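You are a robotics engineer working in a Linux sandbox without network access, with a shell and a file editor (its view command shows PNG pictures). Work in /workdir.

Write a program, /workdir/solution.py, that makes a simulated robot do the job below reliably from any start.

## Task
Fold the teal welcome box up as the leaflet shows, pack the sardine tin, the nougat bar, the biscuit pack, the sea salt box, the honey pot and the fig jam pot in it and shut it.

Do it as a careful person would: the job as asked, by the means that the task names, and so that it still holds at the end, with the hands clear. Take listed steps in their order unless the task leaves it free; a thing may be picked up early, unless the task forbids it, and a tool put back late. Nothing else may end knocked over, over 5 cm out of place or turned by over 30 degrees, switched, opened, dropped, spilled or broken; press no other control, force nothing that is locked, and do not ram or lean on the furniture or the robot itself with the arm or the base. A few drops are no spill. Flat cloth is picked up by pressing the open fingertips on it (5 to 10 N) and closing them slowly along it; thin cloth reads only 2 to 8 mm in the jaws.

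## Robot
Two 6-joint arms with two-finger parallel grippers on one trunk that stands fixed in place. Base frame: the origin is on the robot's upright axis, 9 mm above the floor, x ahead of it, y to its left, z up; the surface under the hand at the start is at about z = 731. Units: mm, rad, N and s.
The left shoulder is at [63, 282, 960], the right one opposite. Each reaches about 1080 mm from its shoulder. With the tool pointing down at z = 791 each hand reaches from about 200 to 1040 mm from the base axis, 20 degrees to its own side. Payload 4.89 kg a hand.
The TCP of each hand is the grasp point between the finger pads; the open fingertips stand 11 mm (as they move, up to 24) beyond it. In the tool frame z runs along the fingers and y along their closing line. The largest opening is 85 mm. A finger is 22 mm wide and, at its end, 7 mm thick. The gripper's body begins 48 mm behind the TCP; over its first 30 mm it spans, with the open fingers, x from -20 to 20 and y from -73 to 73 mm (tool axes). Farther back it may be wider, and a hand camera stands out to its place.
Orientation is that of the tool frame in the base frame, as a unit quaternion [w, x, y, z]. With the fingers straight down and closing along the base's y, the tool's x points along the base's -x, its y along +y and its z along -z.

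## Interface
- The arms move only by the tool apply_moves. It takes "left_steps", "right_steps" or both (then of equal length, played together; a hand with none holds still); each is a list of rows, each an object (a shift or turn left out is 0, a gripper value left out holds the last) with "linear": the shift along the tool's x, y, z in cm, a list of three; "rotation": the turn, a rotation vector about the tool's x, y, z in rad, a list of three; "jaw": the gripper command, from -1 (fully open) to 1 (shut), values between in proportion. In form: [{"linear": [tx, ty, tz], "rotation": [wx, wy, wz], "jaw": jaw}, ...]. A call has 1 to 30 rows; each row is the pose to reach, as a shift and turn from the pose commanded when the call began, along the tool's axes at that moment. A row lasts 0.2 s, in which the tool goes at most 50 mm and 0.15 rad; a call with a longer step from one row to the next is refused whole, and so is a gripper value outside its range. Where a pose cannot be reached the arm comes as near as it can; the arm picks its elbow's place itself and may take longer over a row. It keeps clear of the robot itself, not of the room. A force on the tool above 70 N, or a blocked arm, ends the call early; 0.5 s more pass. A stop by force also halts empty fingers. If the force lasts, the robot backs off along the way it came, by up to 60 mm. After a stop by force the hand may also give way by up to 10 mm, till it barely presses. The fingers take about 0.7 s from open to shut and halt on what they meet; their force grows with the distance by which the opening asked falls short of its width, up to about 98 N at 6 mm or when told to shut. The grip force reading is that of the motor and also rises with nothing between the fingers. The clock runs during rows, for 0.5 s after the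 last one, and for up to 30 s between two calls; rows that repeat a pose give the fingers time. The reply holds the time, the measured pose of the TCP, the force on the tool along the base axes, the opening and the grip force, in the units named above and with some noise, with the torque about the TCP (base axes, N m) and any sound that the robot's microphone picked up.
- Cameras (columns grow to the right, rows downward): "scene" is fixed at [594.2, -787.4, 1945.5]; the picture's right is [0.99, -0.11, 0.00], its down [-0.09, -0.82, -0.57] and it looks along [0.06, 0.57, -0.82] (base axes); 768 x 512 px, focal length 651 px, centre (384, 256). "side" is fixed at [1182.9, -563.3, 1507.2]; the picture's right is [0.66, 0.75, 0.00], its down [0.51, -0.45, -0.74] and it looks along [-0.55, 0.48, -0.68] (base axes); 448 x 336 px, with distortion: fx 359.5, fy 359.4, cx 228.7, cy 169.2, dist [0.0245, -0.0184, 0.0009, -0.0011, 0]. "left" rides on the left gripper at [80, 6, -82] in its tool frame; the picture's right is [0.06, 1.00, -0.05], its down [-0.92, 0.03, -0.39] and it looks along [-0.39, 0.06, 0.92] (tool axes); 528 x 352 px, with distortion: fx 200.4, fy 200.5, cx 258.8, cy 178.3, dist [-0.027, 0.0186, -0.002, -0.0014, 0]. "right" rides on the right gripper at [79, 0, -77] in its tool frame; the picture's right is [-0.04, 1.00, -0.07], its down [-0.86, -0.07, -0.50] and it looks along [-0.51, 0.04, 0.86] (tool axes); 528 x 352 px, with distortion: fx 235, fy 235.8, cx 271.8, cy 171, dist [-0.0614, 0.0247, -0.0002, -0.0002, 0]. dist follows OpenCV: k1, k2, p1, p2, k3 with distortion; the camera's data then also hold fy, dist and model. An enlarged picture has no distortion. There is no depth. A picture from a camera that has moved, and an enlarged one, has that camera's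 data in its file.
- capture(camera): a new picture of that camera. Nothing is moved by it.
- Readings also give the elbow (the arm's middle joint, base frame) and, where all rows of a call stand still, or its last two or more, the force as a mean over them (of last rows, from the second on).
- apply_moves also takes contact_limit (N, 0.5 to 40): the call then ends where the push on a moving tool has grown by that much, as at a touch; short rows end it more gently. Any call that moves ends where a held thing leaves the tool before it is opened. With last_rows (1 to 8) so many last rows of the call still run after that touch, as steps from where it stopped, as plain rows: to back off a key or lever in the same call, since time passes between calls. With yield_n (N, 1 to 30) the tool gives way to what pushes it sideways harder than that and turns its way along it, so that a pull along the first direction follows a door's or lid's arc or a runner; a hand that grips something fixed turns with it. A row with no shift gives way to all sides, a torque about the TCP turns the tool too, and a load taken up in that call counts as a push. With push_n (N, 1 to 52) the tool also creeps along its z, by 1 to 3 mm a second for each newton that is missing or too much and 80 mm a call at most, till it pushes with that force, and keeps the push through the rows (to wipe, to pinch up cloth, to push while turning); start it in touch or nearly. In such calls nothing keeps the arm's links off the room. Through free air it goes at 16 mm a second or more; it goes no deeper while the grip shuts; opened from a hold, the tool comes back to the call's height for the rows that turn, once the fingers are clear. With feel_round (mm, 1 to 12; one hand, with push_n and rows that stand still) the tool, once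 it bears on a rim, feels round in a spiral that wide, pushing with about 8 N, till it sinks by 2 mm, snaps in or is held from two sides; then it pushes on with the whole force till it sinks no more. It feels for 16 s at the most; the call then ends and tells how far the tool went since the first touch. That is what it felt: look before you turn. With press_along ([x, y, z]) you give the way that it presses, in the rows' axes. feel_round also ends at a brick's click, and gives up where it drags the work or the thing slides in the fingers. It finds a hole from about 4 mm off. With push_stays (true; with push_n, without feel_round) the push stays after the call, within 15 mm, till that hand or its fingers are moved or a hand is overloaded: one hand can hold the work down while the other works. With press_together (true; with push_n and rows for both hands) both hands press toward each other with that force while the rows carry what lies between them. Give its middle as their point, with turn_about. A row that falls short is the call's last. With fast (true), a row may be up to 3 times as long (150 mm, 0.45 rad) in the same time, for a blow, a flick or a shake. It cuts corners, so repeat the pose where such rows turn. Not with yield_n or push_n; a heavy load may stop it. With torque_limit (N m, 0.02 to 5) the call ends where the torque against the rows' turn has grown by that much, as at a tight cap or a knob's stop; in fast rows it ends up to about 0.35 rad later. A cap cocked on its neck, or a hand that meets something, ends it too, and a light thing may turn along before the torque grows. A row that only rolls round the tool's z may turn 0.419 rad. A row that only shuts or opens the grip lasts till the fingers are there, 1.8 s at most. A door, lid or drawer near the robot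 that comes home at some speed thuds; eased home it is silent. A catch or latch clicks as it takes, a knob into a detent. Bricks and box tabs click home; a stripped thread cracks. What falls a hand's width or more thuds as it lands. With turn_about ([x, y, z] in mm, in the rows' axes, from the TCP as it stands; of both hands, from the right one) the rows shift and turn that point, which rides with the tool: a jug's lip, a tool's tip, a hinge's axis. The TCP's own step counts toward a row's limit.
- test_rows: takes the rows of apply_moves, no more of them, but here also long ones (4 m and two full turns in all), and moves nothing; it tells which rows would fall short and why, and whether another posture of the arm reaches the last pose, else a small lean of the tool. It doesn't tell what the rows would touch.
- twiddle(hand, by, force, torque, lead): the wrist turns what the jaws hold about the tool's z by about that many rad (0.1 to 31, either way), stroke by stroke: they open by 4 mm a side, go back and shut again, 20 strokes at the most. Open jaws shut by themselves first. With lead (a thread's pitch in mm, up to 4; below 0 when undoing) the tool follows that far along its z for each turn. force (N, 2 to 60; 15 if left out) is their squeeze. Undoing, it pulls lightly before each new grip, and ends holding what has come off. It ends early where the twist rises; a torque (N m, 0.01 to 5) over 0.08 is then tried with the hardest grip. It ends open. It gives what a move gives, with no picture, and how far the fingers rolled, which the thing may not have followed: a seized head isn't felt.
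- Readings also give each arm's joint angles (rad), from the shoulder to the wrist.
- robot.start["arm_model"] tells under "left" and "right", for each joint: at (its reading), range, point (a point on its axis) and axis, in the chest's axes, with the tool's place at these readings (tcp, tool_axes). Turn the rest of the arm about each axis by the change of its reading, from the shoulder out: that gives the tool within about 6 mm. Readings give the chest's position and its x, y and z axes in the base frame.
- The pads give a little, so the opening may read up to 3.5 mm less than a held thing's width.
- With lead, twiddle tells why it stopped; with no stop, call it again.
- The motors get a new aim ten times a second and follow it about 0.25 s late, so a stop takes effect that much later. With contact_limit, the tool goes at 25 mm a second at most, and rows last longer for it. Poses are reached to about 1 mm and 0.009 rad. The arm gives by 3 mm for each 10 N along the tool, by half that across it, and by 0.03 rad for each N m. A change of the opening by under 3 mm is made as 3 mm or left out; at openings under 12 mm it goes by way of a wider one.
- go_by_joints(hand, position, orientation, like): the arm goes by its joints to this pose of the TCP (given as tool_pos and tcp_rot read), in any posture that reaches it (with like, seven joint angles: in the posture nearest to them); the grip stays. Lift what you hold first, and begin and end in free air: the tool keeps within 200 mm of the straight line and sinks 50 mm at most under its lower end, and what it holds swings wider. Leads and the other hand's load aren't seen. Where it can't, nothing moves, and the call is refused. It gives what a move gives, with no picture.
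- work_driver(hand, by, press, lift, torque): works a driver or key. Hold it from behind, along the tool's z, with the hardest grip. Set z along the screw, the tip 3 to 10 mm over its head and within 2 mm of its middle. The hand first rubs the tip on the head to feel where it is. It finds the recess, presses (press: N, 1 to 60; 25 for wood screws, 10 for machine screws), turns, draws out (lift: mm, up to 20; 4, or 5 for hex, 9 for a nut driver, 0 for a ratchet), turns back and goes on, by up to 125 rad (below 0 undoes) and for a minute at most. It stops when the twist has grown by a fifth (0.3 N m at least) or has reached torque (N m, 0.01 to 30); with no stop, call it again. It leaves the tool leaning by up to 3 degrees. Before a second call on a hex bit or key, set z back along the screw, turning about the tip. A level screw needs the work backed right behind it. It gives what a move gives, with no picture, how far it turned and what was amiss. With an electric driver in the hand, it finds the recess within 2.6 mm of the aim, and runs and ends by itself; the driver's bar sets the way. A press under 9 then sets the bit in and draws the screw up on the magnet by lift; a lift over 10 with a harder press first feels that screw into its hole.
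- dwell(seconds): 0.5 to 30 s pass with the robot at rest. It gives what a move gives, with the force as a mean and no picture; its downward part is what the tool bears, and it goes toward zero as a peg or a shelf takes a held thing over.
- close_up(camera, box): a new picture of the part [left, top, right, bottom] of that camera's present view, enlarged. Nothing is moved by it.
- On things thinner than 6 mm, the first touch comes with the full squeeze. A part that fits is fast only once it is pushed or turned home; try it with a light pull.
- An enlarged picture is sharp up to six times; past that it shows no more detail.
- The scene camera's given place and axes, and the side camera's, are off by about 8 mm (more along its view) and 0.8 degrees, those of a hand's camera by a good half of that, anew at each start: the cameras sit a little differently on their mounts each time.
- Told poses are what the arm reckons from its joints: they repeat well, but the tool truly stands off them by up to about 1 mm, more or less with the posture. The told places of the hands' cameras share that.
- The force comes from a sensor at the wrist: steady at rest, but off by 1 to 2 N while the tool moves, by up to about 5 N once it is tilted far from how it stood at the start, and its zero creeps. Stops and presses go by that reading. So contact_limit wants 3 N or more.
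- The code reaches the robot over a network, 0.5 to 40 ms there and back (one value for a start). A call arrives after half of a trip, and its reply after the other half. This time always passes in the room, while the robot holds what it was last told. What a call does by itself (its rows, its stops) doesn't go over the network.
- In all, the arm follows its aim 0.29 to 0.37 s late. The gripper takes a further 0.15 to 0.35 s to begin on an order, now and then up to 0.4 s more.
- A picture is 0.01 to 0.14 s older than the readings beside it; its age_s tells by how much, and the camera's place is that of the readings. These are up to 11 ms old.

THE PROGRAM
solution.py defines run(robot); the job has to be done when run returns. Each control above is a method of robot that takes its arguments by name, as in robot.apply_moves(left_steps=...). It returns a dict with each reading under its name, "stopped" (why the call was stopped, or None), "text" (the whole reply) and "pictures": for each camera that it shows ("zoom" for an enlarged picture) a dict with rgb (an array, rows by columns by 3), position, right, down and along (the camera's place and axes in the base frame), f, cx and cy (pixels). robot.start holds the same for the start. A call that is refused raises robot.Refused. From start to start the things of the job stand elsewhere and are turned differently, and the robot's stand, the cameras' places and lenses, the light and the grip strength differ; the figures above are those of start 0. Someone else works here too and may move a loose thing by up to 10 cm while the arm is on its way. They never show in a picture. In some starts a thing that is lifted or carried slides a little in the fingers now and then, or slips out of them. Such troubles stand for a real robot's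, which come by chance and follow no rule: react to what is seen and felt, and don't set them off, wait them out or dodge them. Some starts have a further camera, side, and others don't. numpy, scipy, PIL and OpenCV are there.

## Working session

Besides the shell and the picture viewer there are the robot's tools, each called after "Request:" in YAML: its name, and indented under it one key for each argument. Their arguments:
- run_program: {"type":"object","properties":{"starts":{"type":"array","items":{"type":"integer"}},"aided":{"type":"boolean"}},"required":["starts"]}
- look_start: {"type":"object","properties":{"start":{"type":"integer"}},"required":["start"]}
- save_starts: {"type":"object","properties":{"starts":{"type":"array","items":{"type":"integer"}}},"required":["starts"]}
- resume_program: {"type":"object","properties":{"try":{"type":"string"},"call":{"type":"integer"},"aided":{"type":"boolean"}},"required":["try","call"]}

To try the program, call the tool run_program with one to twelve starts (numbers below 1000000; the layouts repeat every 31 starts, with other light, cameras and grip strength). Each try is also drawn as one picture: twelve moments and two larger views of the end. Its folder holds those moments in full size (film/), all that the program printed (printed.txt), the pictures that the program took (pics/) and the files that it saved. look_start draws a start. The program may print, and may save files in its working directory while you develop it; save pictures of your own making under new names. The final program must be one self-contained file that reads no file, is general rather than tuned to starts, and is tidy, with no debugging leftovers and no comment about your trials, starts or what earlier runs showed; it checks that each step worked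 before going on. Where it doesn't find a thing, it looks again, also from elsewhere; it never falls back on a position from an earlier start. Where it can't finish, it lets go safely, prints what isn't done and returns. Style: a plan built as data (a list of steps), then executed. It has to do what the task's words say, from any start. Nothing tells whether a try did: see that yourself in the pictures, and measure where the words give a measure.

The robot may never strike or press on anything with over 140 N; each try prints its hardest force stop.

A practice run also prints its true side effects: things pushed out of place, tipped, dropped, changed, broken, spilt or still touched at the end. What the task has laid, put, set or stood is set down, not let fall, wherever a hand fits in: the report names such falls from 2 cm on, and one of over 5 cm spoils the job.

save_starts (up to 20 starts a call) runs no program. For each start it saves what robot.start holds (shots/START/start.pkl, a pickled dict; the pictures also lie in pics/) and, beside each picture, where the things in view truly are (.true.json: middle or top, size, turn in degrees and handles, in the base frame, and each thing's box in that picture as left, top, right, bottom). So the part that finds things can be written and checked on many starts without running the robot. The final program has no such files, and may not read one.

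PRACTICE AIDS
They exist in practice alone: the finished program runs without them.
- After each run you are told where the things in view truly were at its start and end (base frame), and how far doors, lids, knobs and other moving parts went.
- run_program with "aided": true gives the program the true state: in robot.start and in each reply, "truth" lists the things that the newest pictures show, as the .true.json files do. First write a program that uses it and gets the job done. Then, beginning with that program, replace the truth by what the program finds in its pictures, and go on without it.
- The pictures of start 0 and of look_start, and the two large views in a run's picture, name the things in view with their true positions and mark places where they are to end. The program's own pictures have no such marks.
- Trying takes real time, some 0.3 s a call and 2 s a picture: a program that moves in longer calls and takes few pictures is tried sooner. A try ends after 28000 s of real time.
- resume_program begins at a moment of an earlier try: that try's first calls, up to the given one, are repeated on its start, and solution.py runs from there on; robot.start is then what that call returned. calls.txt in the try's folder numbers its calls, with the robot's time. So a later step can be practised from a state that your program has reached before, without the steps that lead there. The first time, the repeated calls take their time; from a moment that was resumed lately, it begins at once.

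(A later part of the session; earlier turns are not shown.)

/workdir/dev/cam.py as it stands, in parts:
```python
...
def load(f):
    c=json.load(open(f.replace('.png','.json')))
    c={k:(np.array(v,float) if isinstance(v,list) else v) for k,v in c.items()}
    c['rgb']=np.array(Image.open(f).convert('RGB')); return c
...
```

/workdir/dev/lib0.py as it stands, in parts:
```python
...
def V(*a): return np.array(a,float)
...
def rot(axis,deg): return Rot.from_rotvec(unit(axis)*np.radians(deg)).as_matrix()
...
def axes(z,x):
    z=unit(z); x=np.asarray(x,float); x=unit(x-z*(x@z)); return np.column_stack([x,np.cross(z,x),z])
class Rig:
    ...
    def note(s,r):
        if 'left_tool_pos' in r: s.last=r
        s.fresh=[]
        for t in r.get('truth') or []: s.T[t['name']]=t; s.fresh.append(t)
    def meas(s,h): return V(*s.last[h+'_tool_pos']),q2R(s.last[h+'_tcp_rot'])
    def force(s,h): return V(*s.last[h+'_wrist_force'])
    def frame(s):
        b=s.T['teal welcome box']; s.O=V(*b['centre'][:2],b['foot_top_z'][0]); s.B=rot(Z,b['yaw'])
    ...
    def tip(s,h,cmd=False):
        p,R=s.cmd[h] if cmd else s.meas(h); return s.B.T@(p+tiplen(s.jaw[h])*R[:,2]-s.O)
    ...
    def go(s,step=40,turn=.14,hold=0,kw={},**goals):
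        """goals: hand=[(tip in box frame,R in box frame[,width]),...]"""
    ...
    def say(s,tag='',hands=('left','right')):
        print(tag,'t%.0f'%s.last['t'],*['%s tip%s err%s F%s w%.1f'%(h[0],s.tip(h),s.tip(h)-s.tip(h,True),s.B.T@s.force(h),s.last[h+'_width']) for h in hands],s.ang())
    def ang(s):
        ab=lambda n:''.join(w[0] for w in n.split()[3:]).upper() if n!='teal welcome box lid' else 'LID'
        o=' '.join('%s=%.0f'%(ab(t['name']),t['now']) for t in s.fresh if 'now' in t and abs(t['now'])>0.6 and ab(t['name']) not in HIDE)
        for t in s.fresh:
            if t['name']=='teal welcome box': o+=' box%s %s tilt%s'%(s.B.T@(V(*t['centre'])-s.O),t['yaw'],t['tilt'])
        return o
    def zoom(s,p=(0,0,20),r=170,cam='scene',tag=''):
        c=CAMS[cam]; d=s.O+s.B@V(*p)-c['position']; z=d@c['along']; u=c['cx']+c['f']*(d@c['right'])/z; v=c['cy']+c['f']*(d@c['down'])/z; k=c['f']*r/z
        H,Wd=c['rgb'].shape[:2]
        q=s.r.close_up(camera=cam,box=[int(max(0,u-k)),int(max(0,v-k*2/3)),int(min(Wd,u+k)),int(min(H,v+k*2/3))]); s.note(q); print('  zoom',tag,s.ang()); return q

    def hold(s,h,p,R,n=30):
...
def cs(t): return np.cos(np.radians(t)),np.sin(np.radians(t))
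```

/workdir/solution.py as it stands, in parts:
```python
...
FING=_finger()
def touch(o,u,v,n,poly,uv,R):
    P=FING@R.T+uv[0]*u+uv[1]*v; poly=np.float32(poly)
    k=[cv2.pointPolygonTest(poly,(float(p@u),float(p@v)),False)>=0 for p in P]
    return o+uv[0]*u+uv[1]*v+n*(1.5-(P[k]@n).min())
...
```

Request:
resume_program:
  try: "035_start13"
  call: 164
  aided: true

```text
start 13: the program ran to its end; ended at 343 s after 25 calls; force stops 0; side effects: welcome box lid is still touched; welcome box flap is still touched; picture: runs/036_start13/film.png
truly, at the start (base frame, mm): teal welcome box middle [711.0, 33.0, 740.0], turned -177.0 degrees; sardine tin middle [1054.0, -274.0, 750.0], turned 179.0 degrees; teal welcome box inside top [712.0, 31.0, 741.0], turned -177.0 degrees; nougat bar middle [750.0, 278.0, 749.0], turned 88.0 degrees; biscuit pack middle [780.0, -466.0, 753.0], turned 120.0 degrees; sea salt box middle [948.0, -241.0, 756.0], turned -77.0 degrees; honey pot middle [706.0, 401.0, 758.0], turned 107.0 degrees; fig jam pot middle [630.0, 349.0, 758.0], turned -138.0 degrees; teal welcome box inner wall middle [702.0, 199.0, 740.0], turned to -0.0 degrees (shut 90.0, open 0.0); teal welcome box wall top middle [704.0, 172.0, 740.0], turned to -0.0 degrees (shut 90.0, open 0.0); teal welcome box front wall middle [705.0, 144.0, 740.0], turned to -0.0 degrees (shut 90.0, open 0.0); teal welcome box right front ear middle [584.0, 139.0, 740.0], turned to -0.0 degrees (shut 90.0, open 0.0); teal welcome box left front ear middle [826.0, 152.0, 740.0], turned to -0.0 degrees (shut 90.0, open 0.0); teal welcome box right side middle [590.0, 26.0, 740.0], turned to -0.0 degrees (shut 90.0, open 0.0); tennis ball middle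 [895.0, 422.0, 775.0], turned -29.0 degrees; teal welcome box left side middle [832.0, 40.0, 740.0], turned to 0.0 degrees (shut 90.0, open 0.0)
truly, at the end (base frame, mm): teal welcome box middle [709.0, 36.0, 740.0], turned -177.0 degrees; sardine tin middle [1054.0, -274.0, 750.0], turned 179.0 degrees; teal welcome box inside top [709.0, 35.0, 741.0], turned -177.0 degrees; nougat bar middle [750.0, 278.0, 749.0], turned 88.0 degrees; biscuit pack middle [780.0, -466.0, 753.0], turned 120.0 degrees; sea salt box middle [948.0, -241.0, 756.0], turned -77.0 degrees; honey pot middle [706.0, 401.0, 758.0], turned 107.0 degrees; fig jam pot middle [630.0, 349.0, 758.0], turned -138.0 degrees; teal welcome box lid flap middle [715.0, -62.0, 971.0], turned to -0.0 degrees (shut 90.0, open 0.0); teal welcome box lid middle [715.0, -62.0, 869.0], turned to 14.1 degrees (shut 90.0, open 0.0); teal welcome box left lid wing middle [809.0, -38.0, 872.0], turned to 79.5 degrees (shut 90.0, open 0.0); teal welcome box right lid wing middle [617.0, -49.0, 872.0], turned to 74.3 degrees (shut 90.0, open 0.0); teal welcome box right side middle [613.0, 31.0, 765.0], turned to 89.8 degrees (shut 90.0, open 0.0); teal welcome box back wall middle [714.0, -56.0, 764.0], turned to 75.8 degrees (shut 90.0, open 0.0); teal welcome box left back ear middle [782.0, -43.0, 764.0], turned to 89.7 degrees (shut 90.0, open 0.0); teal welcome box right back ear middle [645.0, -51.0, 765.0], turned to 88.7 degrees (shut 90.0, open 0.0)
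truly, parts that move: teal welcome box inner wall turns from 90 (shut) to 0 (open) degrees: -0 at the start, -0 to 89.1 on the way, 89.1 at the end; teal welcome box wall top turns from 90 (shut) to 0 (open) degrees: -0 at the start, -0 to 90 on the way, 90 at the end; teal welcome box front wall turns from 90 (shut) to 0 (open) degrees: -0 at the start, -0 to 89.4 on the way, 89.4 at the end; teal welcome box right front ear turns from 90 (shut) to 0 (open) degrees: -0 at the start, -0 to -0 on the way, -0 at the end; teal welcome box left front ear turns from 90 (shut) to 0 (open) degrees: -0 at the start, -0 to -0 on the way, -0 at the end; teal welcome box right side turns from 90 (shut) to 0 (open) degrees: -0 at the start, -0 to 89.8 on the way, 89.8 at the end; teal welcome box left side turns from 90 (shut) to 0 (open) degrees: 0 at the start, 0 to 90.2 on the way, 90.1 at the end; teal welcome box lid flap turns from 90 (shut) to 0 (open) degrees: 1.4 at the start, -0.2 to 1.4 on the way, -0 at the end
LLW=72 LID=14 RLW=90 LBE=90 BW=76 RBE=89 box[0. 0. 2.] -177.0 tilt0
165 1 0 LLW=161 LID=14 RLW=90 LBE=90 BW=75 RBE=8 -> LLW=50 LID=16 RLW=90 LBE=90 BW=75 RBE=89
165 3 0 LLW=161 LID=14 RLW=90 LBE=90 BW=76 RBE=8 -> LLW=52 LID=16 RLW=90 LBE=90 BW=75 RBE=89
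165 1 15 LLW=159 LID=14 RLW=90 LBE=90 BW=76 RBE=8 -> LLW=50 LID=16 RLW=90 LBE=90 BW=75 RBE=89
175 1 0 LLW=168 LID=14 RLW=90 LBE=90 BW=76 RBE=8 -> LLW=52 LID=15 RLW=90 LBE=90 BW=75 RBE=89
175 3 0 LLW=170 LID=14 RLW=90 LBE=90 BW=76 RBE=8 -> LLW=53 LID=16 RLW=90 LBE=90 BW=75 RBE=89
RLW=90 LID=14 LLW=80 RBE=89 BW=76 LBE=90 box[0.1 1.  2. ] -177.0 tilt0
165 1 0 RLW=160 LID=14 LLW=80 RBE=89 BW=76 LBE=9 -> RLW=51 LID=16 LLW=80 RBE=89 BW=75 LBE=90
165 3 0 RLW=160 LID=15 LLW=80 RBE=89 BW=75 LBE=9 -> RLW=52 LID=16 LLW=80 RBE=89 BW=75 LBE=90
```

```bash
cd /workdir; cat > dev/e10.py <<'E'
def run(robot):
    global CAMS
    CAMS=pickle.load(open('/workdir/shots/13/start.pkl','rb'))['pictures']
    g=Rig(robot); g.note(robot.capture(camera='right')); g.frame(); g.jaw=dict(left=0,right=0)
    R=rot(X,45)@D; H=['left']; poly=[(0,140),(39,185),(39,275),(0,290)]; y=g.tip('right')[1]
    sx=1
    def at(t,r=36,s=262):
        c,sn=cs(t); return (touch(V(sx*92,y,-86),V(sx*c,-sn,0),Z,V(sx*sn,c,0),poly,(r,s),R),R,0)
    g.go(left=[((sx*140,0,200),R),at(60)]); g.say('',H)
    for t in (80,95,120,140,160,140,120,100,90,80,70,60):
        g.go(left=at(t),step=10); print(t,g.tip('left'),g.B.T@g.force('left'),g.ang()[:30])
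    robot.capture(camera='right'); robot.capture(camera='left')
E
cat dev/lib0.py dev/steps[0-4].py dev/e10.py > solution.py
```

```text
(no output)
```

Request:
resume_program:
  try: "035_start13"
  call: 164
  aided: true

```text
start 13: the program ran to its end; ended at 296 s after 16 calls; force stops 0; side effects: welcome box lid is still touched; welcome box flap is still touched; welcome box right dust is still touched; picture: runs/037_start13/film.png
truly, at the start (base frame, mm): teal welcome box middle [711.0, 33.0, 740.0], turned -177.0 degrees; sardine tin middle [1054.0, -274.0, 750.0], turned 179.0 degrees; teal welcome box inside top [712.0, 31.0, 741.0], turned -177.0 degrees; nougat bar middle [750.0, 278.0, 749.0], turned 88.0 degrees; biscuit pack middle [780.0, -466.0, 753.0], turned 120.0 degrees; sea salt box middle [948.0, -241.0, 756.0], turned -77.0 degrees; honey pot middle [706.0, 401.0, 758.0], turned 107.0 degrees; fig jam pot middle [630.0, 349.0, 758.0], turned -138.0 degrees; teal welcome box inner wall middle [702.0, 199.0, 740.0], turned to -0.0 degrees (shut 90.0, open 0.0); teal welcome box wall top middle [704.0, 172.0, 740.0], turned to -0.0 degrees (shut 90.0, open 0.0); teal welcome box front wall middle [705.0, 144.0, 740.0], turned to -0.0 degrees (shut 90.0, open 0.0); teal welcome box right front ear middle [584.0, 139.0, 740.0], turned to -0.0 degrees (shut 90.0, open 0.0); teal welcome box left front ear middle [826.0, 152.0, 740.0], turned to -0.0 degrees (shut 90.0, open 0.0); teal welcome box right side middle [590.0, 26.0, 740.0], turned to -0.0 degrees (shut 90.0, open 0.0); tennis ball middle [895.0, 422.0, 775.0], turned -29.0 degrees; teal welcome box left side middle [832.0, 40.0, 740.0], turned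 to 0.0 degrees (shut 90.0, open 0.0)
truly, at the end (base frame, mm): teal welcome box middle [708.0, 33.0, 740.0], turned -175.0 degrees; sardine tin middle [1054.0, -274.0, 750.0], turned 179.0 degrees; teal welcome box inside top [708.0, 31.0, 741.0], turned -175.0 degrees; nougat bar middle [750.0, 278.0, 749.0], turned 88.0 degrees; biscuit pack middle [780.0, -466.0, 753.0], turned 120.0 degrees; sea salt box middle [948.0, -241.0, 756.0], turned -77.0 degrees; honey pot middle [706.0, 401.0, 758.0], turned 107.0 degrees; fig jam pot middle [630.0, 349.0, 758.0], turned -138.0 degrees; teal welcome box lid flap middle [717.0, -65.0, 970.0], turned to 0.1 degrees (shut 90.0, open 0.0); teal welcome box right lid wing middle [612.0, -60.0, 872.0], turned to 50.6 degrees (shut 90.0, open 0.0); teal welcome box lid middle [717.0, -66.0, 869.0], turned to 15.8 degrees (shut 90.0, open 0.0); teal welcome box left lid wing middle [813.0, -39.0, 872.0], turned to 71.7 degrees (shut 90.0, open 0.0); teal welcome box right side middle [612.0, 24.0, 764.0], turned to 89.8 degrees (shut 90.0, open 0.0); teal welcome box right back ear middle [647.0, -57.0, 764.0], turned to 88.6 degrees (shut 90.0, open 0.0); teal welcome box back wall middle [716.0, -60.0, 764.0], turned to 74.7 degrees (shut 90.0, open 0.0); teal welcome box left back ear middle [784.0, -44.0, 764.0], turned to 89.8 degrees (shut 90.0, open 0.0)
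truly, parts that move: teal welcome box inner wall turns from 90 (shut) to 0 (open) degrees: -0 at the start, -0 to -0 on the way, -0 at the end; teal welcome box wall top turns from 90 (shut) to 0 (open) degrees: -0 at the start, -0 to 90 on the way, 90 at the end; teal welcome box front wall turns from 90 (shut) to 0 (open) degrees: -0 at the start, -0 to -0 on the way, -0 at the end; teal welcome box right front ear turns from 90 (shut) to 0 (open) degrees: -0 at the start, -0 to -0 on the way, -0 at the end; teal welcome box left front ear turns from 90 (shut) to 0 (open) degrees: -0 at the start, -0 to -0 on the way, -0 at the end; teal welcome box right side turns from 90 (shut) to 0 (open) degrees: -0 at the start, -0 to 89.8 on the way, 89.8 at the end; teal welcome box left side turns from 90 (shut) to 0 (open) degrees: 0 at the start, 0 to 90.2 on the way, 90.2 at the end; teal welcome box lid flap turns from 90 (shut) to 0 (open) degrees: 0.1 at the start, 0.1 to 0.1 on the way, 0.1 at the end
 t284 l tip[124.1  74.7 176.1] err[ 0.5 -1.4  0.1] F[0.3 1.4 0.1] w0.0 RLW=90 LID=14 LLW=72 RBE=89 BW=76 LBE=90 box[0. 0. 2.] -177.0 tilt0
80 [111.6  65.1 176.4] [ 0.4  1.9 -0.9] RLW=90 LID=14 LLW=72 RBE=89 BW
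95 [102.2  61.2 176. ] [ 0.6  1.6 -0.3] RLW=94 LID=14 LLW=72 RBE=89 BW
120 [ 86.4  60.  175.9] [ 2.   1.5 -0.6] RLW=117 LID=14 LLW=72 RBE=89 B
140 [ 71.   67.7 175.8] [ 1.2 -0.3 -0.5] RLW=136 LID=15 LLW=72 RBE=89 B
160 [ 60.9  78.4 176.3] [ 1.8 -0.6 -0.5] RLW=155 LID=15 LLW=72 RBE=89 B
140 [ 70.1  67.8 176.4] [-0.1 -0.4  0.6] RLW=135 LID=15 LLW=72 RBE=89 B
120 [ 85.7  59.3 176.1] [-0.1 -1.9 -0.8] RLW=110 LID=15 LLW=72 RBE=89 B
100 [ 98.1  58.9 176.1] [ 0.1 -3.8 -0.9] RLW=92 LID=15 LLW=72 RBE=89 BW
90 [104.4  60.5 176.2] [ 0.4 -4.8 -0.1] RLW=83 LID=15 LLW=72 RBE=89 BW
80 [111.3  62.8 176. ] [ 1.8 -4.7 -0.7] RLW=74 LID=16 LLW=72 RBE=89 BW
70 [117.7  66.7 175.9] [ 3.1 -6.4 -0.5] RLW=63 LID=16 LLW=72 RBE=89 BW
60 [124.8  72.4 175.8] [ 5.4 -6.  -0.8] RLW=51 LID=16 LLW=72 RBE=89 BW
```

```bash
cd /workdir
cat > dev/steps5.py <<'E'
def rewing(g,sx,Ts,y):
    R=rot(X,45)@D; poly=[(0,140),(39,185),(39,275),(0,290)]
    def at(t,r=34,s=238):
        c,sn=cs(t); return (touch(V(sx*92,y,-86),V(sx*c,-sn,0),Z,V(sx*sn,c,0),poly,(r,s),R),R,0)
    g.go(left=[((sx*140,0,200),R),at(65)])
    for T in Ts: g.go(left=[at(t) for t in np.linspace(100,T,5)],step=15)
    g.go(left=[at(t) for t in np.linspace(T,75,6)]+[((sx*140,0,200),R)]); print(g.ang())
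def flap(g,y,F=115):
    H=['right']
    g.go(right=[((0,y-3,197.5),D,12)],hold=4); g.go(right=[((0,y-3,226),D,12),((0,y,226),D,0)],hold=4); g.say('regrip',H)
    t0=np.degrees(np.arctan2(211,y-86.5))
    def at(t,f,w=0,out=14):
        a=t+90-t0+f; return (V(0,86.5,1.5)+211.3*V(0,*cs(t))+out*V(0,*cs(a)),rot(X,a-90)@D,w)
    for t,f in ((70,20),(50,45),(35,70),(20,100),(15,F)): g.go(right=at(t,f),step=15); g.say(f,H)
    g.go(right=[at(20,100),at(24,80),at(27,58)],step=15); g.go(right=at(27,58,50),hold=4); g.go(right=[at(27,58,50,70),((0,300,260),D,85)]); g.zoom((0,150,50),200)
def pack(g,name,h,xy,lean,zt,sq=False):
    t=g.T[name]; c=g.B.T@(V(*t['centre'])-g.O); L,w,H=t['size']
    sh=g.B.T@(V(60,420 if h=='left' else -420,0)-g.O); a0=np.degrees(np.arctan2(*(sh-c)[1::-1]))
    a=t['yaw']-g.T['teal welcome box']['yaw']; per=90 if sq else 180
    a=a0 if 'pot' in name else a0+(a-a0+per/2)%per-per/2
    R1=rot(Y,lean)@(D if lean<20 else rot(Z,179 if a<0 else -179)@D); R0=rot(Z,a)@R1; c[2]=0
    g.go(**{h:[(V(*g.tip(h)[:2],240),g.B.T@g.cmd[h][1]),(c+240*Z,R0,85),(c+60*Z,R0)]}); f0=g.force(h)
    g.go(**{h:(c+zt*Z,R0)},step=20); g.go(**{h:(c+zt*Z,R0,w-1.5)},hold=4); gf=g.last[h+'_grasp_force']
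    g.go(**{h:(c+60*Z,R0)},hold=3); print(name,t['size'],'grip',gf,g.last[h+'_width'],'weight',g.force(h)-f0)
    p=V(*xy,3.5+zt); g.go(**{h:[(c+240*Z,R0),(p+220*Z,R1),(p+60*Z,R1)]}); g.go(**{h:(p,R1)},step=12); g.say('down',[h])
    g.go(**{h:(p,R1,w+5)},hold=3); g.go(**{h:[(p+60*Z,R1),(p+220*Z,R1),(V(0,-250 if h=='left' else 300,240),D)]})
E
cat > dev/e10.py <<'E'
def run(robot):
    global CAMS
    S=pickle.load(open('/workdir/shots/13/start.pkl','rb')); CAMS=S['pictures']
    g=Rig(robot); g.note(robot.capture(camera='scene')); g.note(robot.capture(camera='right')); g.frame(); g.jaw=dict(left=0,right=0)
    y=g.tip('right')[1]; rewing(g,-1,[165]*3,y)
    RH=rot(X,8)@axes(-Z,-Y); g.go(left=((0,-80,180),RH)); g.hold('left',(0,-50),RH,20)
    flap(g,y)
    g.go(left=(g.tip('left')+Z*230,RH)); g.cmd['left']=g.meas('left'); g.go(left=((0,-250,240),D)); g.note(robot.capture(camera='left')); g.frame()
    pack(g,'sardine tin','right',(-39,-36.5),30,12)
    pack(g,'nougat bar','left',(-24,61),0,8)
    pack(g,'biscuit pack','right',(46,-39),0,14)
    pack(g,'sea salt box','right',(52,36),10,18,True)
    pack(g,'honey pot','left',(-58,16),0,26)
    pack(g,'fig jam pot','left',(-7,16),0,26)
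    g.zoom((0,50,50),200)
E
cat dev/lib0.py dev/steps[0-5].py dev/e10.py > solution.py
```

```text
(no output)
```

Request:
resume_program:
  try: "035_start13"
  call: 164
  aided: true

```text
start 13: the program crashed; ended at 328 s after 27 calls; force stops 0; side effects: none; picture: runs/038_start13/film.png
truly, at the start (base frame, mm): teal welcome box middle [711.0, 33.0, 740.0], turned -177.0 degrees; sardine tin middle [1054.0, -274.0, 750.0], turned 179.0 degrees; teal welcome box inside top [712.0, 31.0, 741.0], turned -177.0 degrees; nougat bar middle [750.0, 278.0, 749.0], turned 88.0 degrees; biscuit pack middle [780.0, -466.0, 753.0], turned 120.0 degrees; sea salt box middle [948.0, -241.0, 756.0], turned -77.0 degrees; honey pot middle [706.0, 401.0, 758.0], turned 107.0 degrees; fig jam pot middle [630.0, 349.0, 758.0], turned -138.0 degrees; teal welcome box inner wall middle [702.0, 199.0, 740.0], turned to -0.0 degrees (shut 90.0, open 0.0); teal welcome box wall top middle [704.0, 172.0, 740.0], turned to -0.0 degrees (shut 90.0, open 0.0); teal welcome box front wall middle [705.0, 144.0, 740.0], turned to -0.0 degrees (shut 90.0, open 0.0); teal welcome box right front ear middle [584.0, 139.0, 740.0], turned to -0.0 degrees (shut 90.0, open 0.0); teal welcome box left front ear middle [826.0, 152.0, 740.0], turned to -0.0 degrees (shut 90.0, open 0.0); teal welcome box right side middle [590.0, 26.0, 740.0], turned to -0.0 degrees (shut 90.0, open 0.0); tennis ball middle [895.0, 422.0, 775.0], turned -29.0 degrees; teal welcome box left side middle [832.0, 40.0, 740.0], turned to 0.0 degrees (shut 90.0, open 0.0)
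truly, at the end (base frame, mm): teal welcome box middle [710.0, 35.0, 740.0], turned -177.0 degrees; sardine tin middle [1054.0, -274.0, 750.0], turned 179.0 degrees; teal welcome box inside top [710.0, 33.0, 741.0], turned -177.0 degrees; nougat bar middle [750.0, 278.0, 749.0], turned 88.0 degrees; biscuit pack middle [780.0, -466.0, 753.0], turned 120.0 degrees; sea salt box middle [948.0, -241.0, 756.0], turned -77.0 degrees; honey pot middle [706.0, 401.0, 758.0], turned 107.0 degrees; fig jam pot middle [630.0, 349.0, 758.0], turned -138.0 degrees; teal welcome box wall top middle [706.0, 119.0, 789.0], turned to 90.0 degrees (shut 90.0, open 0.0); teal welcome box front wall middle [706.0, 122.0, 764.0], turned to 89.4 degrees (shut 90.0, open 0.0); teal welcome box inner wall middle [706.0, 115.0, 765.0], turned to 89.2 degrees (shut 90.0, open 0.0); teal welcome box left lid wing middle [817.0, -159.0, 814.0], turned to 77.0 degrees (shut 90.0, open 0.0); tennis ball middle [895.0, 422.0, 775.0], turned -29.0 degrees; teal welcome box lid flap middle [725.0, -243.0, 852.0], turned to 58.7 degrees (shut 90.0, open 0.0); grey lost property dish middle [895.0, 422.0, 750.0], turned -29.0 degrees; teal welcome box left side middle [806.0, 40.0, 764.0], turned to 90.1 degrees (shut 90.0, open 0.0)
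truly, parts that move: teal welcome box inner wall turns from 90 (shut) to 0 (open) degrees: -0 at the start, -0 to 89.2 on the way, 89.2 at the end; teal welcome box wall top turns from 90 (shut) to 0 (open) degrees: -0 at the start, -0 to 90 on the way, 90 at the end; teal welcome box front wall turns from 90 (shut) to 0 (open) degrees: -0 at the start, -0 to 89.4 on the way, 89.4 at the end; teal welcome box right front ear turns from 90 (shut) to 0 (open) degrees: -0 at the start, -0 to 89.6 on the way, 89.6 at the end; teal welcome box left front ear turns from 90 (shut) to 0 (open) degrees: -0 at the start, -0 to -0 on the way, -0 at the end; teal welcome box right side turns from 90 (shut) to 0 (open) degrees: -0 at the start, -0 to 89.8 on the way, 89.8 at the end; teal welcome box left side turns from 90 (shut) to 0 (open) degrees: 0 at the start, 0 to 90.2 on the way, 90.1 at the end; teal welcome box lid flap turns from 90 (shut) to 0 (open) degrees: 0.1 at the start, -0.2 to 117.3 on the way, 58.7 at the end
LID=14 RLW=90 LLW=77 BW=76 LBE=90 RBE=89 box[0.1 2.  2. ] -177.0 tilt0
hold [ 0.2  1.2 19.2] [ -0.6 -49.    4.3]
regrip t305 r tip[  1.2  99.5 226.9] err[1.2 0.2 0.9] F[-0.9  0.4 -1. ] w2.7 LID=11 box[0.2 4.  2. ] -177.0 tilt0
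20 t306 r tip[  1.  157.9 215.6] err[ 1.  -0.1  1.6] F[-0.5 -0.7 -0.3] w2.7 LF=19 LID=12 box[0.2 4.  2. ] -177.0 tilt0
45 t308 r tip[  0.6 221.7 179.9] err[0.6 1.4 2.7] F[-0.9  0.9  1.4] w2.7 LF=44 LID=11 box[-0.8  4.   2. ] -177.0 tilt0
70 t310 r tip[  0.6 257.2 139.1] err[0.6 2.  3.1] F[2.5 3.4 3.7] w2.7 LF=71 LID=9 box[-0.8  4.   2. ] -177.0 tilt0
100 t311 r tip[  0.8 280.1  87.4] err[0.8 2.7 2. ] F[2.4 2.9 2.4] w2.7 LF=102 LID=4 box[-0.8  3.   2. ] -177.0 tilt0
115 t312 r tip[  0.5 283.6  68.5] err[0.5 2.7 2.1] F[2.2 3.7 2.3] w2.7 LF=117 LID=3 RLW=90 box[-0.9  2.   2. ] -177.0 tilt0
  zoom  LBE=90 RBE=86 box[-0.9  2.   2. ] -177.0 tilt0
   >> right hand out of reach, approached as far as the arm can: row 24 (row 24: joint 6 at its end (1 is at the shoulder); short by 12.0 mm and 0.035 rad)
Traceback (most recent call last):
  File "solution.py", line 306, in run
    pack(g,'sardine tin','right',(-39,-36.5),30,12)
    ~~~~^^^^^^^^^^^^^^^^^^^^^^^^^^^^^^^^^^^^^^^^^^^
  File "solution.py", line 293, in pack
    g.go(**{h:[(V(*g.tip(h)[:2],240),g.B.T@g.cmd[h][1]),(c+240*Z,R0,85),(c+60*Z,R0)]}); f0=g.force(h)
    ~~~~^^^^^^^^^^^^^^^^^^^^^^^^^^^^^^^^^^^^^^^^^^^^^^^^^^^^^^^^^^^^^^^^^^^^^^^^^^^^^^
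  File "solution.py", line 69, in go
    return s.rows(paths,**kw)
           ~~~~~~^^^^^^^^^^^^
  File "solution.py", line 46, in rows
    if 'out of reach' in r['text'] or 'passed its limit' in r['text']: raise RuntimeError('short')
                                                                       ^^^^^^^^^^^^^^^^^^^^^^^^^^^
RuntimeError: short
```

```bash
cd /workdir
python3 - <<'E'
s=open('dev/steps5.py').read()
s=s.replace("""        c,sn=cs(t); return (touch(V(sx*92,y,-86),V(sx*c,-sn,0),Z,V(sx*sn,c,0),poly,(r,s),R),R,0)""",
"""        c,sn=cs(t); return (touch(V(sx*92,y,-86),V(sx*c,-sn,0),Z,V(sx*sn,c,0),poly,(30+11*min(c,0)+4*sn,s),R),R,0)""")
s=s.replace("rot(Z,179 if a<0 else -179)@D)","D)").replace("pack(g,name,h,xy,lean,zt,sq=False):","pack(g,name,h,xy,lean,zt,sq=False):")
open('dev/steps5.py','w').write(s)
s=open('dev/e10.py').read()
s=s.replace("(-39,-36.5),30,12","(-39,-36.5),26,12")
open('dev/e10.py','w').write(s)
E
cat dev/lib0.py dev/steps[0-5].py dev/e10.py > solution.py
```

```text
(no output)
```

Request:
resume_program:
  try: "035_start13"
  call: 164
  aided: true

```text
start 13: the program ran to its end; ended at 450 s after 80 calls; force stops 0; side effects: none; picture: runs/039_start13/film.png
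truly, at the start (base frame, mm): teal welcome box middle [711.0, 33.0, 740.0], turned -177.0 degrees; sardine tin middle [1054.0, -274.0, 750.0], turned 179.0 degrees; teal welcome box inside top [712.0, 31.0, 741.0], turned -177.0 degrees; nougat bar middle [750.0, 278.0, 749.0], turned 88.0 degrees; biscuit pack middle [780.0, -466.0, 753.0], turned 120.0 degrees; sea salt box middle [948.0, -241.0, 756.0], turned -77.0 degrees; honey pot middle [706.0, 401.0, 758.0], turned 107.0 degrees; fig jam pot middle [630.0, 349.0, 758.0], turned -138.0 degrees; teal welcome box inner wall middle [702.0, 199.0, 740.0], turned to -0.0 degrees (shut 90.0, open 0.0); teal welcome box wall top middle [704.0, 172.0, 740.0], turned to -0.0 degrees (shut 90.0, open 0.0); teal welcome box front wall middle [705.0, 144.0, 740.0], turned to -0.0 degrees (shut 90.0, open 0.0); teal welcome box right front ear middle [584.0, 139.0, 740.0], turned to -0.0 degrees (shut 90.0, open 0.0); teal welcome box left front ear middle [826.0, 152.0, 740.0], turned to -0.0 degrees (shut 90.0, open 0.0); teal welcome box right side middle [590.0, 26.0, 740.0], turned to -0.0 degrees (shut 90.0, open 0.0); tennis ball middle [895.0, 422.0, 775.0], turned -29.0 degrees; teal welcome box left side middle [832.0, 40.0, 740.0], turned to 0.0 degrees (shut 90.0, open 0.0)
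truly, at the end (base frame, mm): teal welcome box middle [709.0, 39.0, 740.0], turned -177.0 degrees; sardine tin middle [746.0, 77.0, 753.0], turned -177.0 degrees; teal welcome box inside top [710.0, 38.0, 741.0], turned -177.0 degrees; nougat bar middle [738.0, -22.0, 752.0], turned -177.0 degrees; biscuit pack middle [661.0, 73.0, 756.0], turned -177.0 degrees; sea salt box middle [661.0, -1.0, 759.0], turned -87.0 degrees; honey pot middle [769.0, 24.0, 761.0], turned 112.0 degrees; fig jam pot middle [719.0, 21.0, 761.0], turned -129.0 degrees; teal welcome box lid flap middle [724.0, -238.0, 855.0], turned to 58.7 degrees (shut 90.0, open 0.0); teal welcome box lid middle [720.0, -164.0, 797.0], turned to 3.0 degrees (shut 90.0, open 0.0); teal welcome box right lid wing middle [628.0, -163.0, 816.0], turned to 89.5 degrees (shut 90.0, open 0.0); teal welcome box left lid wing middle [812.0, -153.0, 816.0], turned to 90.5 degrees (shut 90.0, open 0.0); teal welcome box wall top middle [705.0, 123.0, 789.0], turned to 90.0 degrees (shut 90.0, open 0.0); teal welcome box front wall middle [705.0, 126.0, 764.0], turned to 89.4 degrees (shut 90.0, open 0.0); teal welcome box inner wall middle [705.0, 119.0, 765.0], turned to 89.1 degrees (shut 90.0, open 0.0); teal welcome box back wall middle [715.0, -70.0, 750.0], turned to 24.3 degrees (shut 90.0, open 0.0)
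truly, parts that move: teal welcome box inner wall turns from 90 (shut) to 0 (open) degrees: -0 at the start, -0 to 89.2 on the way, 89.1 at the end; teal welcome box wall top turns from 90 (shut) to 0 (open) degrees: -0 at the start, -0 to 90 on the way, 90 at the end; teal welcome box front wall turns from 90 (shut) to 0 (open) degrees: -0 at the start, -0 to 89.4 on the way, 89.4 at the end; teal welcome box right front ear turns from 90 (shut) to 0 (open) degrees: -0 at the start, -0 to 89.6 on the way, 89.6 at the end; teal welcome box left front ear turns from 90 (shut) to 0 (open) degrees: -0 at the start, -0 to -0 on the way, -0 at the end; teal welcome box right side turns from 90 (shut) to 0 (open) degrees: -0 at the start, -0 to 89.8 on the way, 89.8 at the end; teal welcome box left side turns from 90 (shut) to 0 (open) degrees: 0 at the start, 0 to 90.2 on the way, 90.1 at the end; teal welcome box lid flap turns from 90 (shut) to 0 (open) degrees: 0.1 at the start, 0.1 to 117.2 on the way, 58.7 at the end
LID=14 LLW=90 RLW=90 BW=76 LBE=90 RBE=89 box[0. 0. 2.] -177.0 tilt0
hold [ 0.2  2.4 19.1] [ -0.7 -48.7   4.1]
regrip t305 r tip[  1.4 100.4 226.2] err[1.4 1.  0.2] F[-3.2  0.7 -0.7] w2.7 LID=10 box[0.1 2.  2. ] -177.0 tilt0
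20 t306 r tip[  1.3 158.2 214.9] err[1.3 0.3 0.9] F[-0.1 -0.9 -0.7] w2.7 LF=20 LID=10 box[0.2 3.  2. ] -177.0 tilt0
45 t308 r tip[  0.9 221.1 179.2] err[0.9 0.9 2. ] F[0.3 0.9 2. ] w2.7 LF=45 LID=9 box[0.2 3.  2. ] -177.0 tilt0
70 t310 r tip[  1.4 256.5 138.2] err[1.4 1.3 2.3] F[-1.8  1.5  2.5] w2.7 LF=71 LID=7 box[0.1 2.  2. ] -177.0 tilt0
100 t311 r tip[  1.4 278.1  87.5] err[1.4 0.8 2.1] F[-1.3  1.   1.2] w2.7 LF=102 LID=4 box[0.1 1.  2. ] -177.0 tilt0
115 t312 r tip[  1.2 282.   67.9] err[1.2 1.  1.6] F[2.1 0.9 1.6] w2.7 LF=117 LID=3 RLW=90 box[0. 0. 2.] -177.0 tilt0
  zoom  LBE=90 RBE=86 box[0. 0. 2.] -177.0 tilt0
sardine tin [83.0, 49.0, 23.0] grip 7.2 48.8 weight [-0.2 -0.2 -1.4]
down t338 r tip[-37.6 -36.5  18.3] err[ 1.4 -0.   2.8] F[-0.1  3.1  1.4] w48.8 LBE=90 BW=24 box[0. 0. 2.] -177.0 tilt0
nougat bar [86.0, 34.0, 21.0] grip 6.3 34.0 weight [-0.4 -0.2 -1.2]
down t360 l tip[-23.8  60.6  11.6] err[ 0.2 -0.4  0.1] F[ 0.5  0.2 -0.5] w34.0 LBE=90 BW=24 RBE=86 LID=3 LF=59 box[ 0.9 -2.   2. ] -177.0 tilt0
biscuit pack [66.0, 44.0, 30.0] grip 6.1 43.5 weight [ 0.1  0.8 -0.9]
down t380 r tip[ 47.  -38.6  19.2] err[1.  0.4 1.7] F[-0.1  0.3  0.4] w43.5 RBE=86 BW=24 box[ 0.9 -2.   2. ] -177.0 tilt0
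sea salt box [40.0, 40.0, 36.0] grip 2.5 39.3 weight [ 0.1  0.2 -1.1]
down t401 r tip[51.9 35.7 21.7] err[-0.1 -0.3  0.2] F[-0.2  1.6 -0.3] w39.3 RBE=86 BW=24 LBE=90 box[ 0.9 -2.   2. ] -177.0 tilt0
honey pot [45.0, 45.0, 40.0] grip 4.0 45.2 weight [ 0.   0.3 -1. ]
down t424 l tip[-58.1  16.3  29.4] err[-0.1  0.3 -0.1] F[ 0.   0.7 -0.8] w45.2 LBE=90 BW=24 RBE=86 LF=59 box[ 0.9 -2.   2. ] -177.0 tilt0
fig jam pot [45.0, 45.0, 40.0] grip 6.2 45.2 weight [ 0.1  0.1 -1.2]
down t445 l tip[-7.3 16.3 29.8] err[-0.3  0.3  0.3] F[ 0.5 -0.  -0.3] w45.2 LBE=90 BW=24 RBE=86 box[ 0.9 -2.   2. ] -177.0 tilt0
  zoom  LF=59 LID=3 RLW=90 LLW=90 box[ 0.9 -2.   2. ] -177.0 tilt0
```

```bash
cd /workdir
cat > dev/steps6.py <<'E'
def sup(R,n):
    P=FING@R.T; d=P@n; k=np.exp(-(d-d.min())/.7); q=k@P/k.sum(); return q+n*(d.min()-q@n)
def shut(g):
    e=lambda a:V(0,*cs(a))
    def rp(b,l,r,lam):
        R=rot(X,-lam)@D; n=e(b+l-90); return (V(0,86.5,1.5)+49.1*e(b)+r*e(b+l)+1.5*n-sup(R,n),R,0)
    g.go(right=[((0,340,150),rot(X,-70)@D,0),rp(18,3,200,72),rp(18,3,150,72)])
    for a in ((35,6,150,62),(55,10,150,50),(75,14,150,45),(86,22,150,45),(89,35,140,45),(89,45,120,45),(89,55,100,45),(89,68,80,45)):
        g.go(right=rp(*a),step=15); print(a,g.B.T@g.force('right'),g.ang())
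    g.zoom((0,0,50),150)
    def lp(phi,f,w=44,r=25):
        Hh=V(0,86.5,50.6); u=e(180-phi); n=e(90-phi); P2=Hh+163*u+r*e(180-phi+f)+1.5*e(90-phi+f)
        dn=1.5-(P2-Hh)@n; P1=P2+dn*n-u*np.sqrt(w*w-dn*dn); d=P1-P2
        return ((P1+P2)/2,rot(X,np.degrees(np.arctan2(d[2],d[1])))@D,w)
    p=lp(22,56); g.go(left=[(p[0]+V(0,-30,80),p[1],44),(p[0]+10*Z,p[1]),p])
    p=rp(89,68,80,45); R=p[1]; q=V(0,88,42)-sup(R,Y)
    g.go(right=[(p[0]+V(0,20,30),R),(q+V(0,25,50),R),(q+15*Y,R)]); g.say('handover',['left']); g.go(right=(q,R),step=5); g.say('backed',['right'])
    for a in ((21,70),(20,85),(18,98),(17,104),(13,104),(10.5,102)):
        g.go(left=lp(*a),step=5); g.say(a,['left'])
    g.zoom((0,0,50),150)
    p=lp(10.5,102); P2=p[0]-22*(p[1]@Y)*np.sign((p[1]@Y)[1])
    for lam,dy in ((25,-2),(17,-5),(10,-8)):
        g.go(left=(P2+dy*Y+22*e(lam),rot(X,lam)@D),step=5); g.say(lam,['left'])
    g.go(left=((0,-60,90),D)); g.say('free',['left'])
    g.go(left=((0,-60,90),D,0),hold=3)
    for z in (58,54,51,48,44):
        g.go(left=((0,-60,z),D),step=5); g.say(z,['left'])
    g.go(left=((0,-60,150),D)); print(g.ang()); g.go(right=(q+V(0,60,60),R)); g.r.dwell(seconds=5); g.zoom((0,0,50),150)
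E
cat > dev/e10.py <<'E'
def run(robot):
    global CAMS
    S=pickle.load(open('/workdir/shots/13/start.pkl','rb')); CAMS=S['pictures']
    g=Rig(robot); g.note(robot.capture(camera='scene')); g.note(robot.capture(camera='right')); g.frame(); g.jaw=dict(left=50,right=45)
    shut(g)
E
cat dev/lib0.py dev/steps[0-6].py dev/e10.py > solution.py
```

```text
(no output)
```

Request:
resume_program:
  try: "039_start13"
  call: 244
  aided: true

```text
start 13: the program ran to its end; ended at 500 s after 37 calls; force stops 0; side effects: welcome box flap is still touched; picture: runs/040_start13/film.png
truly, at the start (base frame, mm): teal welcome box middle [711.0, 33.0, 740.0], turned -177.0 degrees; sardine tin middle [1054.0, -274.0, 750.0], turned 179.0 degrees; teal welcome box inside top [712.0, 31.0, 741.0], turned -177.0 degrees; nougat bar middle [750.0, 278.0, 749.0], turned 88.0 degrees; biscuit pack middle [780.0, -466.0, 753.0], turned 120.0 degrees; sea salt box middle [948.0, -241.0, 756.0], turned -77.0 degrees; honey pot middle [706.0, 401.0, 758.0], turned 107.0 degrees; fig jam pot middle [630.0, 349.0, 758.0], turned -138.0 degrees; teal welcome box inner wall middle [702.0, 199.0, 740.0], turned to -0.0 degrees (shut 90.0, open 0.0); teal welcome box wall top middle [704.0, 172.0, 740.0], turned to -0.0 degrees (shut 90.0, open 0.0); teal welcome box front wall middle [705.0, 144.0, 740.0], turned to -0.0 degrees (shut 90.0, open 0.0); teal welcome box right front ear middle [584.0, 139.0, 740.0], turned to -0.0 degrees (shut 90.0, open 0.0); teal welcome box left front ear middle [826.0, 152.0, 740.0], turned to -0.0 degrees (shut 90.0, open 0.0); teal welcome box right side middle [590.0, 26.0, 740.0], turned to -0.0 degrees (shut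 90.0, open 0.0); tennis ball middle [895.0, 422.0, 775.0], turned -29.0 degrees; teal welcome box left side middle [832.0, 40.0, 740.0], turned to 0.0 degrees (shut 90.0, open 0.0)
truly, at the end (base frame, mm): teal welcome box middle [710.0, 37.0, 740.0], turned -177.0 degrees; sardine tin middle [747.0, 75.0, 753.0], turned -177.0 degrees; nougat bar middle [738.0, -25.0, 752.0], turned -177.0 degrees; biscuit pack middle [661.0, 71.0, 756.0], turned -177.0 degrees; sea salt box middle [661.0, -3.0, 759.0], turned -87.0 degrees; honey pot middle [770.0, 22.0, 761.0], turned 112.0 degrees; fig jam pot middle [719.0, 19.0, 761.0], turned -129.0 degrees; teal welcome box lid flap middle [706.0, 101.0, 884.0], turned to -2.7 degrees (shut 90.0, open 0.0); teal welcome box lid middle [711.0, 15.0, 831.0], turned to 65.6 degrees (shut 90.0, open 0.0); teal welcome box back wall middle [715.0, -52.0, 764.0], turned to 83.3 degrees (shut 90.0, open 0.0); teal welcome box wall top middle [705.0, 121.0, 789.0], turned to 94.2 degrees (shut 90.0, open 0.0); teal welcome box right back ear middle [645.0, -50.0, 764.0], turned to 89.2 degrees (shut 90.0, open 0.0); teal welcome box left back ear middle [783.0, -42.0, 764.0], turned to 89.2 degrees (shut 90.0, open 0.0); teal welcome box inner wall middle [706.0, 117.0, 764.0], turned to 84.9 degrees (shut 90.0, open 0.0); teal welcome box front wall middle [705.0, 124.0, 764.0], turned to 89.4 degrees (shut 90.0, open 0.0); teal welcome box right lid wing middle [618.0, 23.0, 816.0], turned to 88.9 degrees (shut 90.0, open 0.0)
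truly, parts that move: teal welcome box inner wall turns from 90 (shut) to 0 (open) degrees: -0 at the start, -0 to 89.2 on the way, 84.9 at the end; teal welcome box wall top turns from 90 (shut) to 0 (open) degrees: -0 at the start, -0 to 95.1 on the way, 94.2 at the end; teal welcome box front wall turns from 90 (shut) to 0 (open) degrees: -0 at the start, -0 to 89.4 on the way, 89.4 at the end; teal welcome box right front ear turns from 90 (shut) to 0 (open) degrees: -0 at the start, -0 to 89.6 on the way, 89.6 at the end; teal welcome box left front ear turns from 90 (shut) to 0 (open) degrees: -0 at the start, -0 to -0 on the way, -0 at the end; teal welcome box right side turns from 90 (shut) to 0 (open) degrees: -0 at the start, -0 to 89.8 on the way, 89.8 at the end; teal welcome box left side turns from 90 (shut) to 0 (open) degrees: 0 at the start, 0 to 90.2 on the way, 90.1 at the end; teal welcome box lid flap turns from 90 (shut) to 0 (open) degrees: 0.1 at the start, -46.4 to 117.2 on the way, -2.7 at the end
d t472 r tip[ 0.4 94.  33.3] err[ 0.4  1.1 -0.4] F[-0.2  2.7  0. ] w0.0 LF=59 BW=90 RBE=90 LBE=90 LID=67 box[-0.1 -1.   2. ] -177.0 tilt0
(21, 70) t474 l tip[ -1.3 -62.6  94.9] err[-1.3 -0.9 -1.1] F[ 1.1 -0.7  0.8] w44.4 LF=66 BW=89 RBE=90 LBE=90 LID=70 box[-0.1 -1.   2. ] -177.0 tilt0
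(20, 85) t475 l tip[ -1.2 -58.2  90. ] err[-1.2 -0.7 -0.7] F[ 1.4 -0.8  1. ] w44.4 LF=73 BW=85 RBE=89 LBE=89 LID=76 box[-0.1 -1.   2. ] -177.0 tilt0
(18, 98) t476 l tip[ -1.3 -54.2  83.2] err[-1.3 -0.6 -0.5] F[-0.6 -0.8  0.9] w44.4 LF=86 BW=86 RBE=89 LID=77 LBE=89 box[0. 0. 2.] -177.0 tilt0
(17, 104) t477 l tip[ -1.  -53.4  80.6] err[-1.  -2.  -0.1] F[-0.3 -3.3  2.2] w44.9 LF=88 BW=86 RBE=89 LID=78 LBE=89 box[0. 0. 2.] -177.0 tilt0
(13, 104) t478 l tip[ -1.4 -54.9  74.2] err[-1.4 -1.7  3.2] F[ 1.3 -2.9 10.1] w45.2 LF=88 BW=86 RBE=89 LID=80 LBE=89 box[0. 0. 2.] -177.0 tilt0
(10.5, 102) t479 l tip[ -1.2 -55.   71.5] err[-1.2 -0.1  6.6] F[ 4.2  0.4 16.5] w45.6 LF=90 BW=86 RBE=89 LID=80 LBE=89 box[0. 0. 2.] -177.0 tilt0
  zoom  LF=90 BW=86 RBE=89 LID=80 LBE=89 box[0. 0. 2.] -177.0 tilt0
25 t480 l tip[ -1.2 -55.2  71.6] err[-1.2  1.5  7. ] F[ 2.   5.1 16.8] w45.6 LF=90 BW=86 RBE=89 LID=80 LBE=89 box[0. 0. 2.] -177.0 tilt0
17 t482 l tip[ -1.3 -56.6  74.2] err[-1.3  1.9 12.5] F[ 1.   3.2 25.7] w45.6 LF=90 BW=86 RBE=89 LID=80 LBE=89 box[0. 0. 2.] -177.0 tilt0
10 t483 l tip[ -1.6 -57.5  76.3] err[-1.6  3.5 17.2] F[ 5.4  4.4 35.9] w45.6 LF=89 BW=86 RBE=89 LID=80 LBE=89 box[0. 0. 2.] -177.0 tilt0
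free t484 l tip[ -0.2 -60.2  89. ] err[-0.2 -0.2 -1. ] F[-0.2  0.5  0.4] w44.0 BW=87 LF=59 RBE=89 LBE=89 LID=77 box[-0.1 -1.   2. ] -177.0 tilt0
58 t489 l tip[ -0.6 -61.   59.4] err[-0.6 -1.   1.4] F[ 0.6 -0.2  6. ] w0.0 BW=89 LF=26 LID=88 RBE=90 LBE=90 box[-0.9  2.   2. ] -177.0 tilt0
54 t490 l tip[ -0.6 -60.4  56.5] err[-0.6 -0.4  2.5] F[1.3 0.1 7.8] w0.0 BW=88 LF=10 LID=90 RBE=90 LBE=90 box[-0.9  2.   2. ] -177.0 tilt0
51 t490 l tip[ -0.4 -60.1  54. ] err[-0.4 -0.1  3. ] F[ 2.  -0.7  9.6] w0.0 BW=88 LF=-3 LID=92 RBE=89 LBE=90 box[-0.9  2.   2. ] -177.0 tilt0
48 t491 l tip[ -0.5 -60.1  52.3] err[-0.5 -0.1  4.3] F[ 3.4  1.  11.6] w0.0 BW=88 LF=-20 LID=92 RBE=89 LBE=90 box[-0.9  2.   2. ] -177.0 tilt0
44 t492 l tip[ -0.6 -60.   49.1] err[-0.6  0.   5.1] F[ 2.9 -1.2 13.5] w0.0 LF=-46 BW=88 LID=94 RBE=89 LBE=89 box[-0.9  2.   2. ] -177.0 tilt0
LF=-6 BW=88 RBE=89 LBE=90 LID=61 RLW=89 LLW=90 box[-0.9  2.   2. ] -177.0 tilt0
  zoom  LF=-3 LID=66 BW=83 RBE=89 LBE=89 box[-0.9  2.   2. ] -177.0 tilt0
```

```bash
cd /workdir; head -11 runs/040*/printed.txt; grep close_up runs/040*/calls.txt | tail -3
cat > dev/e10.py <<'E'
def run(robot):
    global CAMS
    S=pickle.load(open('/workdir/shots/13/start.pkl','rb')); CAMS=S['pictures']
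    g=Rig(robot); g.note(robot.capture(camera='scene')); g.frame(); g.jaw=dict(left=50,right=0)
    e=lambda a:V(0,*cs(a))
    def rp(b,l,r,lam):
        R=rot(X,-lam)@D; n=e(b+l-90); return (V(0,86.5,1.5)+49.1*e(b)+r*e(b+l)+1.5*n-sup(R,n),R,0)
    RL=axes(-Z,-Y)
    def lp(phi,f,m=7):
        T=V(0,86.5,50.6)+163*e(180-phi)+40.2*e(180-phi+f)+1.5*e(90-phi+f); return (V(0,T[1]-11,max(54.5,T[2]-m)),RL,0)
    p=lp(22,50); g.go(left=[(p[0]+V(0,-25,80),RL,0),(p[0]-15*Y,RL)])
    for f in (60,70,80,90,100,106):
        g.go(left=lp(22,f),step=5); g.say(f,['left'])
    for l in (72,76,80,84):
        g.go(right=rp(89,l,80,45),step=4); g.say(l)
    g.go(left=(g.tip('left',True)-20*Y,RL),step=5); g.say('off',['right'])
    g.go(left=[((0,-105,100),RL),((0,-55,100),RL)])
    p=rp(89,84,80,45); g.go(left=((0,-55,66),RL),step=8);g.go(right=(p[0]+V(0,120,120),p[1]))
    for z in (60,56,53,50,47):
        g.go(left=((0,-55,z),RL),step=5); g.say(z,['left'])
    g.go(left=((0,-90,150),RL)); print(g.ang()); g.r.dwell(seconds=10); g.zoom((0,0,50),150)
E
cat dev/lib0.py dev/steps[0-6].py dev/e10.py > solution.py
```

```text
(35, 6, 150, 62) [-0.4  1.6 -0.8] LF=59 LID=4 RLW=90 LLW=90 BW=36 RBE=86 LBE=90 box[0. 0. 2.] -177.0 tilt0
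(55, 10, 150, 50) [-0.1  2.3 -1. ] LF=59 LID=7 RLW=90 LLW=90 BW=56 RBE=87 LBE=90 box[0. 0. 2.] -177.0 tilt0
(75, 14, 150, 45) [ 0.1  3.  -0.3] LF=59 LID=11 RLW=90 LLW=90 BW=76 RBE=89 LBE=90 box[0. 0. 2.] -177.0 tilt0
(86, 22, 150, 45) [ 0.3  2.8 -0.2] LF=59 LID=15 RLW=90 LLW=90 BW=90 RBE=90 LBE=90 box[0. 0. 2.] -177.0 tilt0
(89, 35, 140, 45) [-0.7  3.   0.4] LF=59 LID=32 RLW=90 LLW=90 BW=90 RBE=90 LBE=90 box[-0.1 -1.   2. ] -177.0 tilt0
(89, 45, 120, 45) [-0.6  3.2  0.4] LID=42 LF=59 RLW=90 LLW=90 BW=90 RBE=90 LBE=90 box[-0.1 -1.   2. ] -177.0 tilt0
(89, 55, 100, 45) [-0.3  1.8  1.3] LID=52 LF=59 RLW=90 LLW=90 BW=90 RBE=90 LBE=90 box[-0.1 -1.   2. ] -177.0 tilt0
(89, 68, 80, 45) [-0.3  1.5  1.9] LID=65 BW=90 RLW=90 LLW=90 LF=59 RBE=90 LBE=90 box[-0.1 -1.   2. ] -177.0 tilt0
  zoom  LID=65 BW=90 RLW=90 LLW=90 LF=59 RBE=90 LBE=90 box[-0.1 -1.   2. ] -177.0 tilt0
handover t470 l tip[ -0.8 -64.2 101.8] err[-0.8  0.2  0.2] F[0.2 1.  0.8] w44.4 LF=59 BW=90 RBE=90 LBE=90 LID=67 box[-0.1 -1.   2. ] -177.0 tilt0
backed t472 r tip[ 0.4 94.  33.3] err[ 0.4  1.1 -0.4] F[-0.2  2.7  0. ] w0.0 LF=59 BW=90 RBE=90 LBE=90 LID=67 box[-0.1 -1.   2. ] -177.0 tilt0
256 466.1 s close_up
266 479.0 s close_up
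281 500.4 s close_up
```

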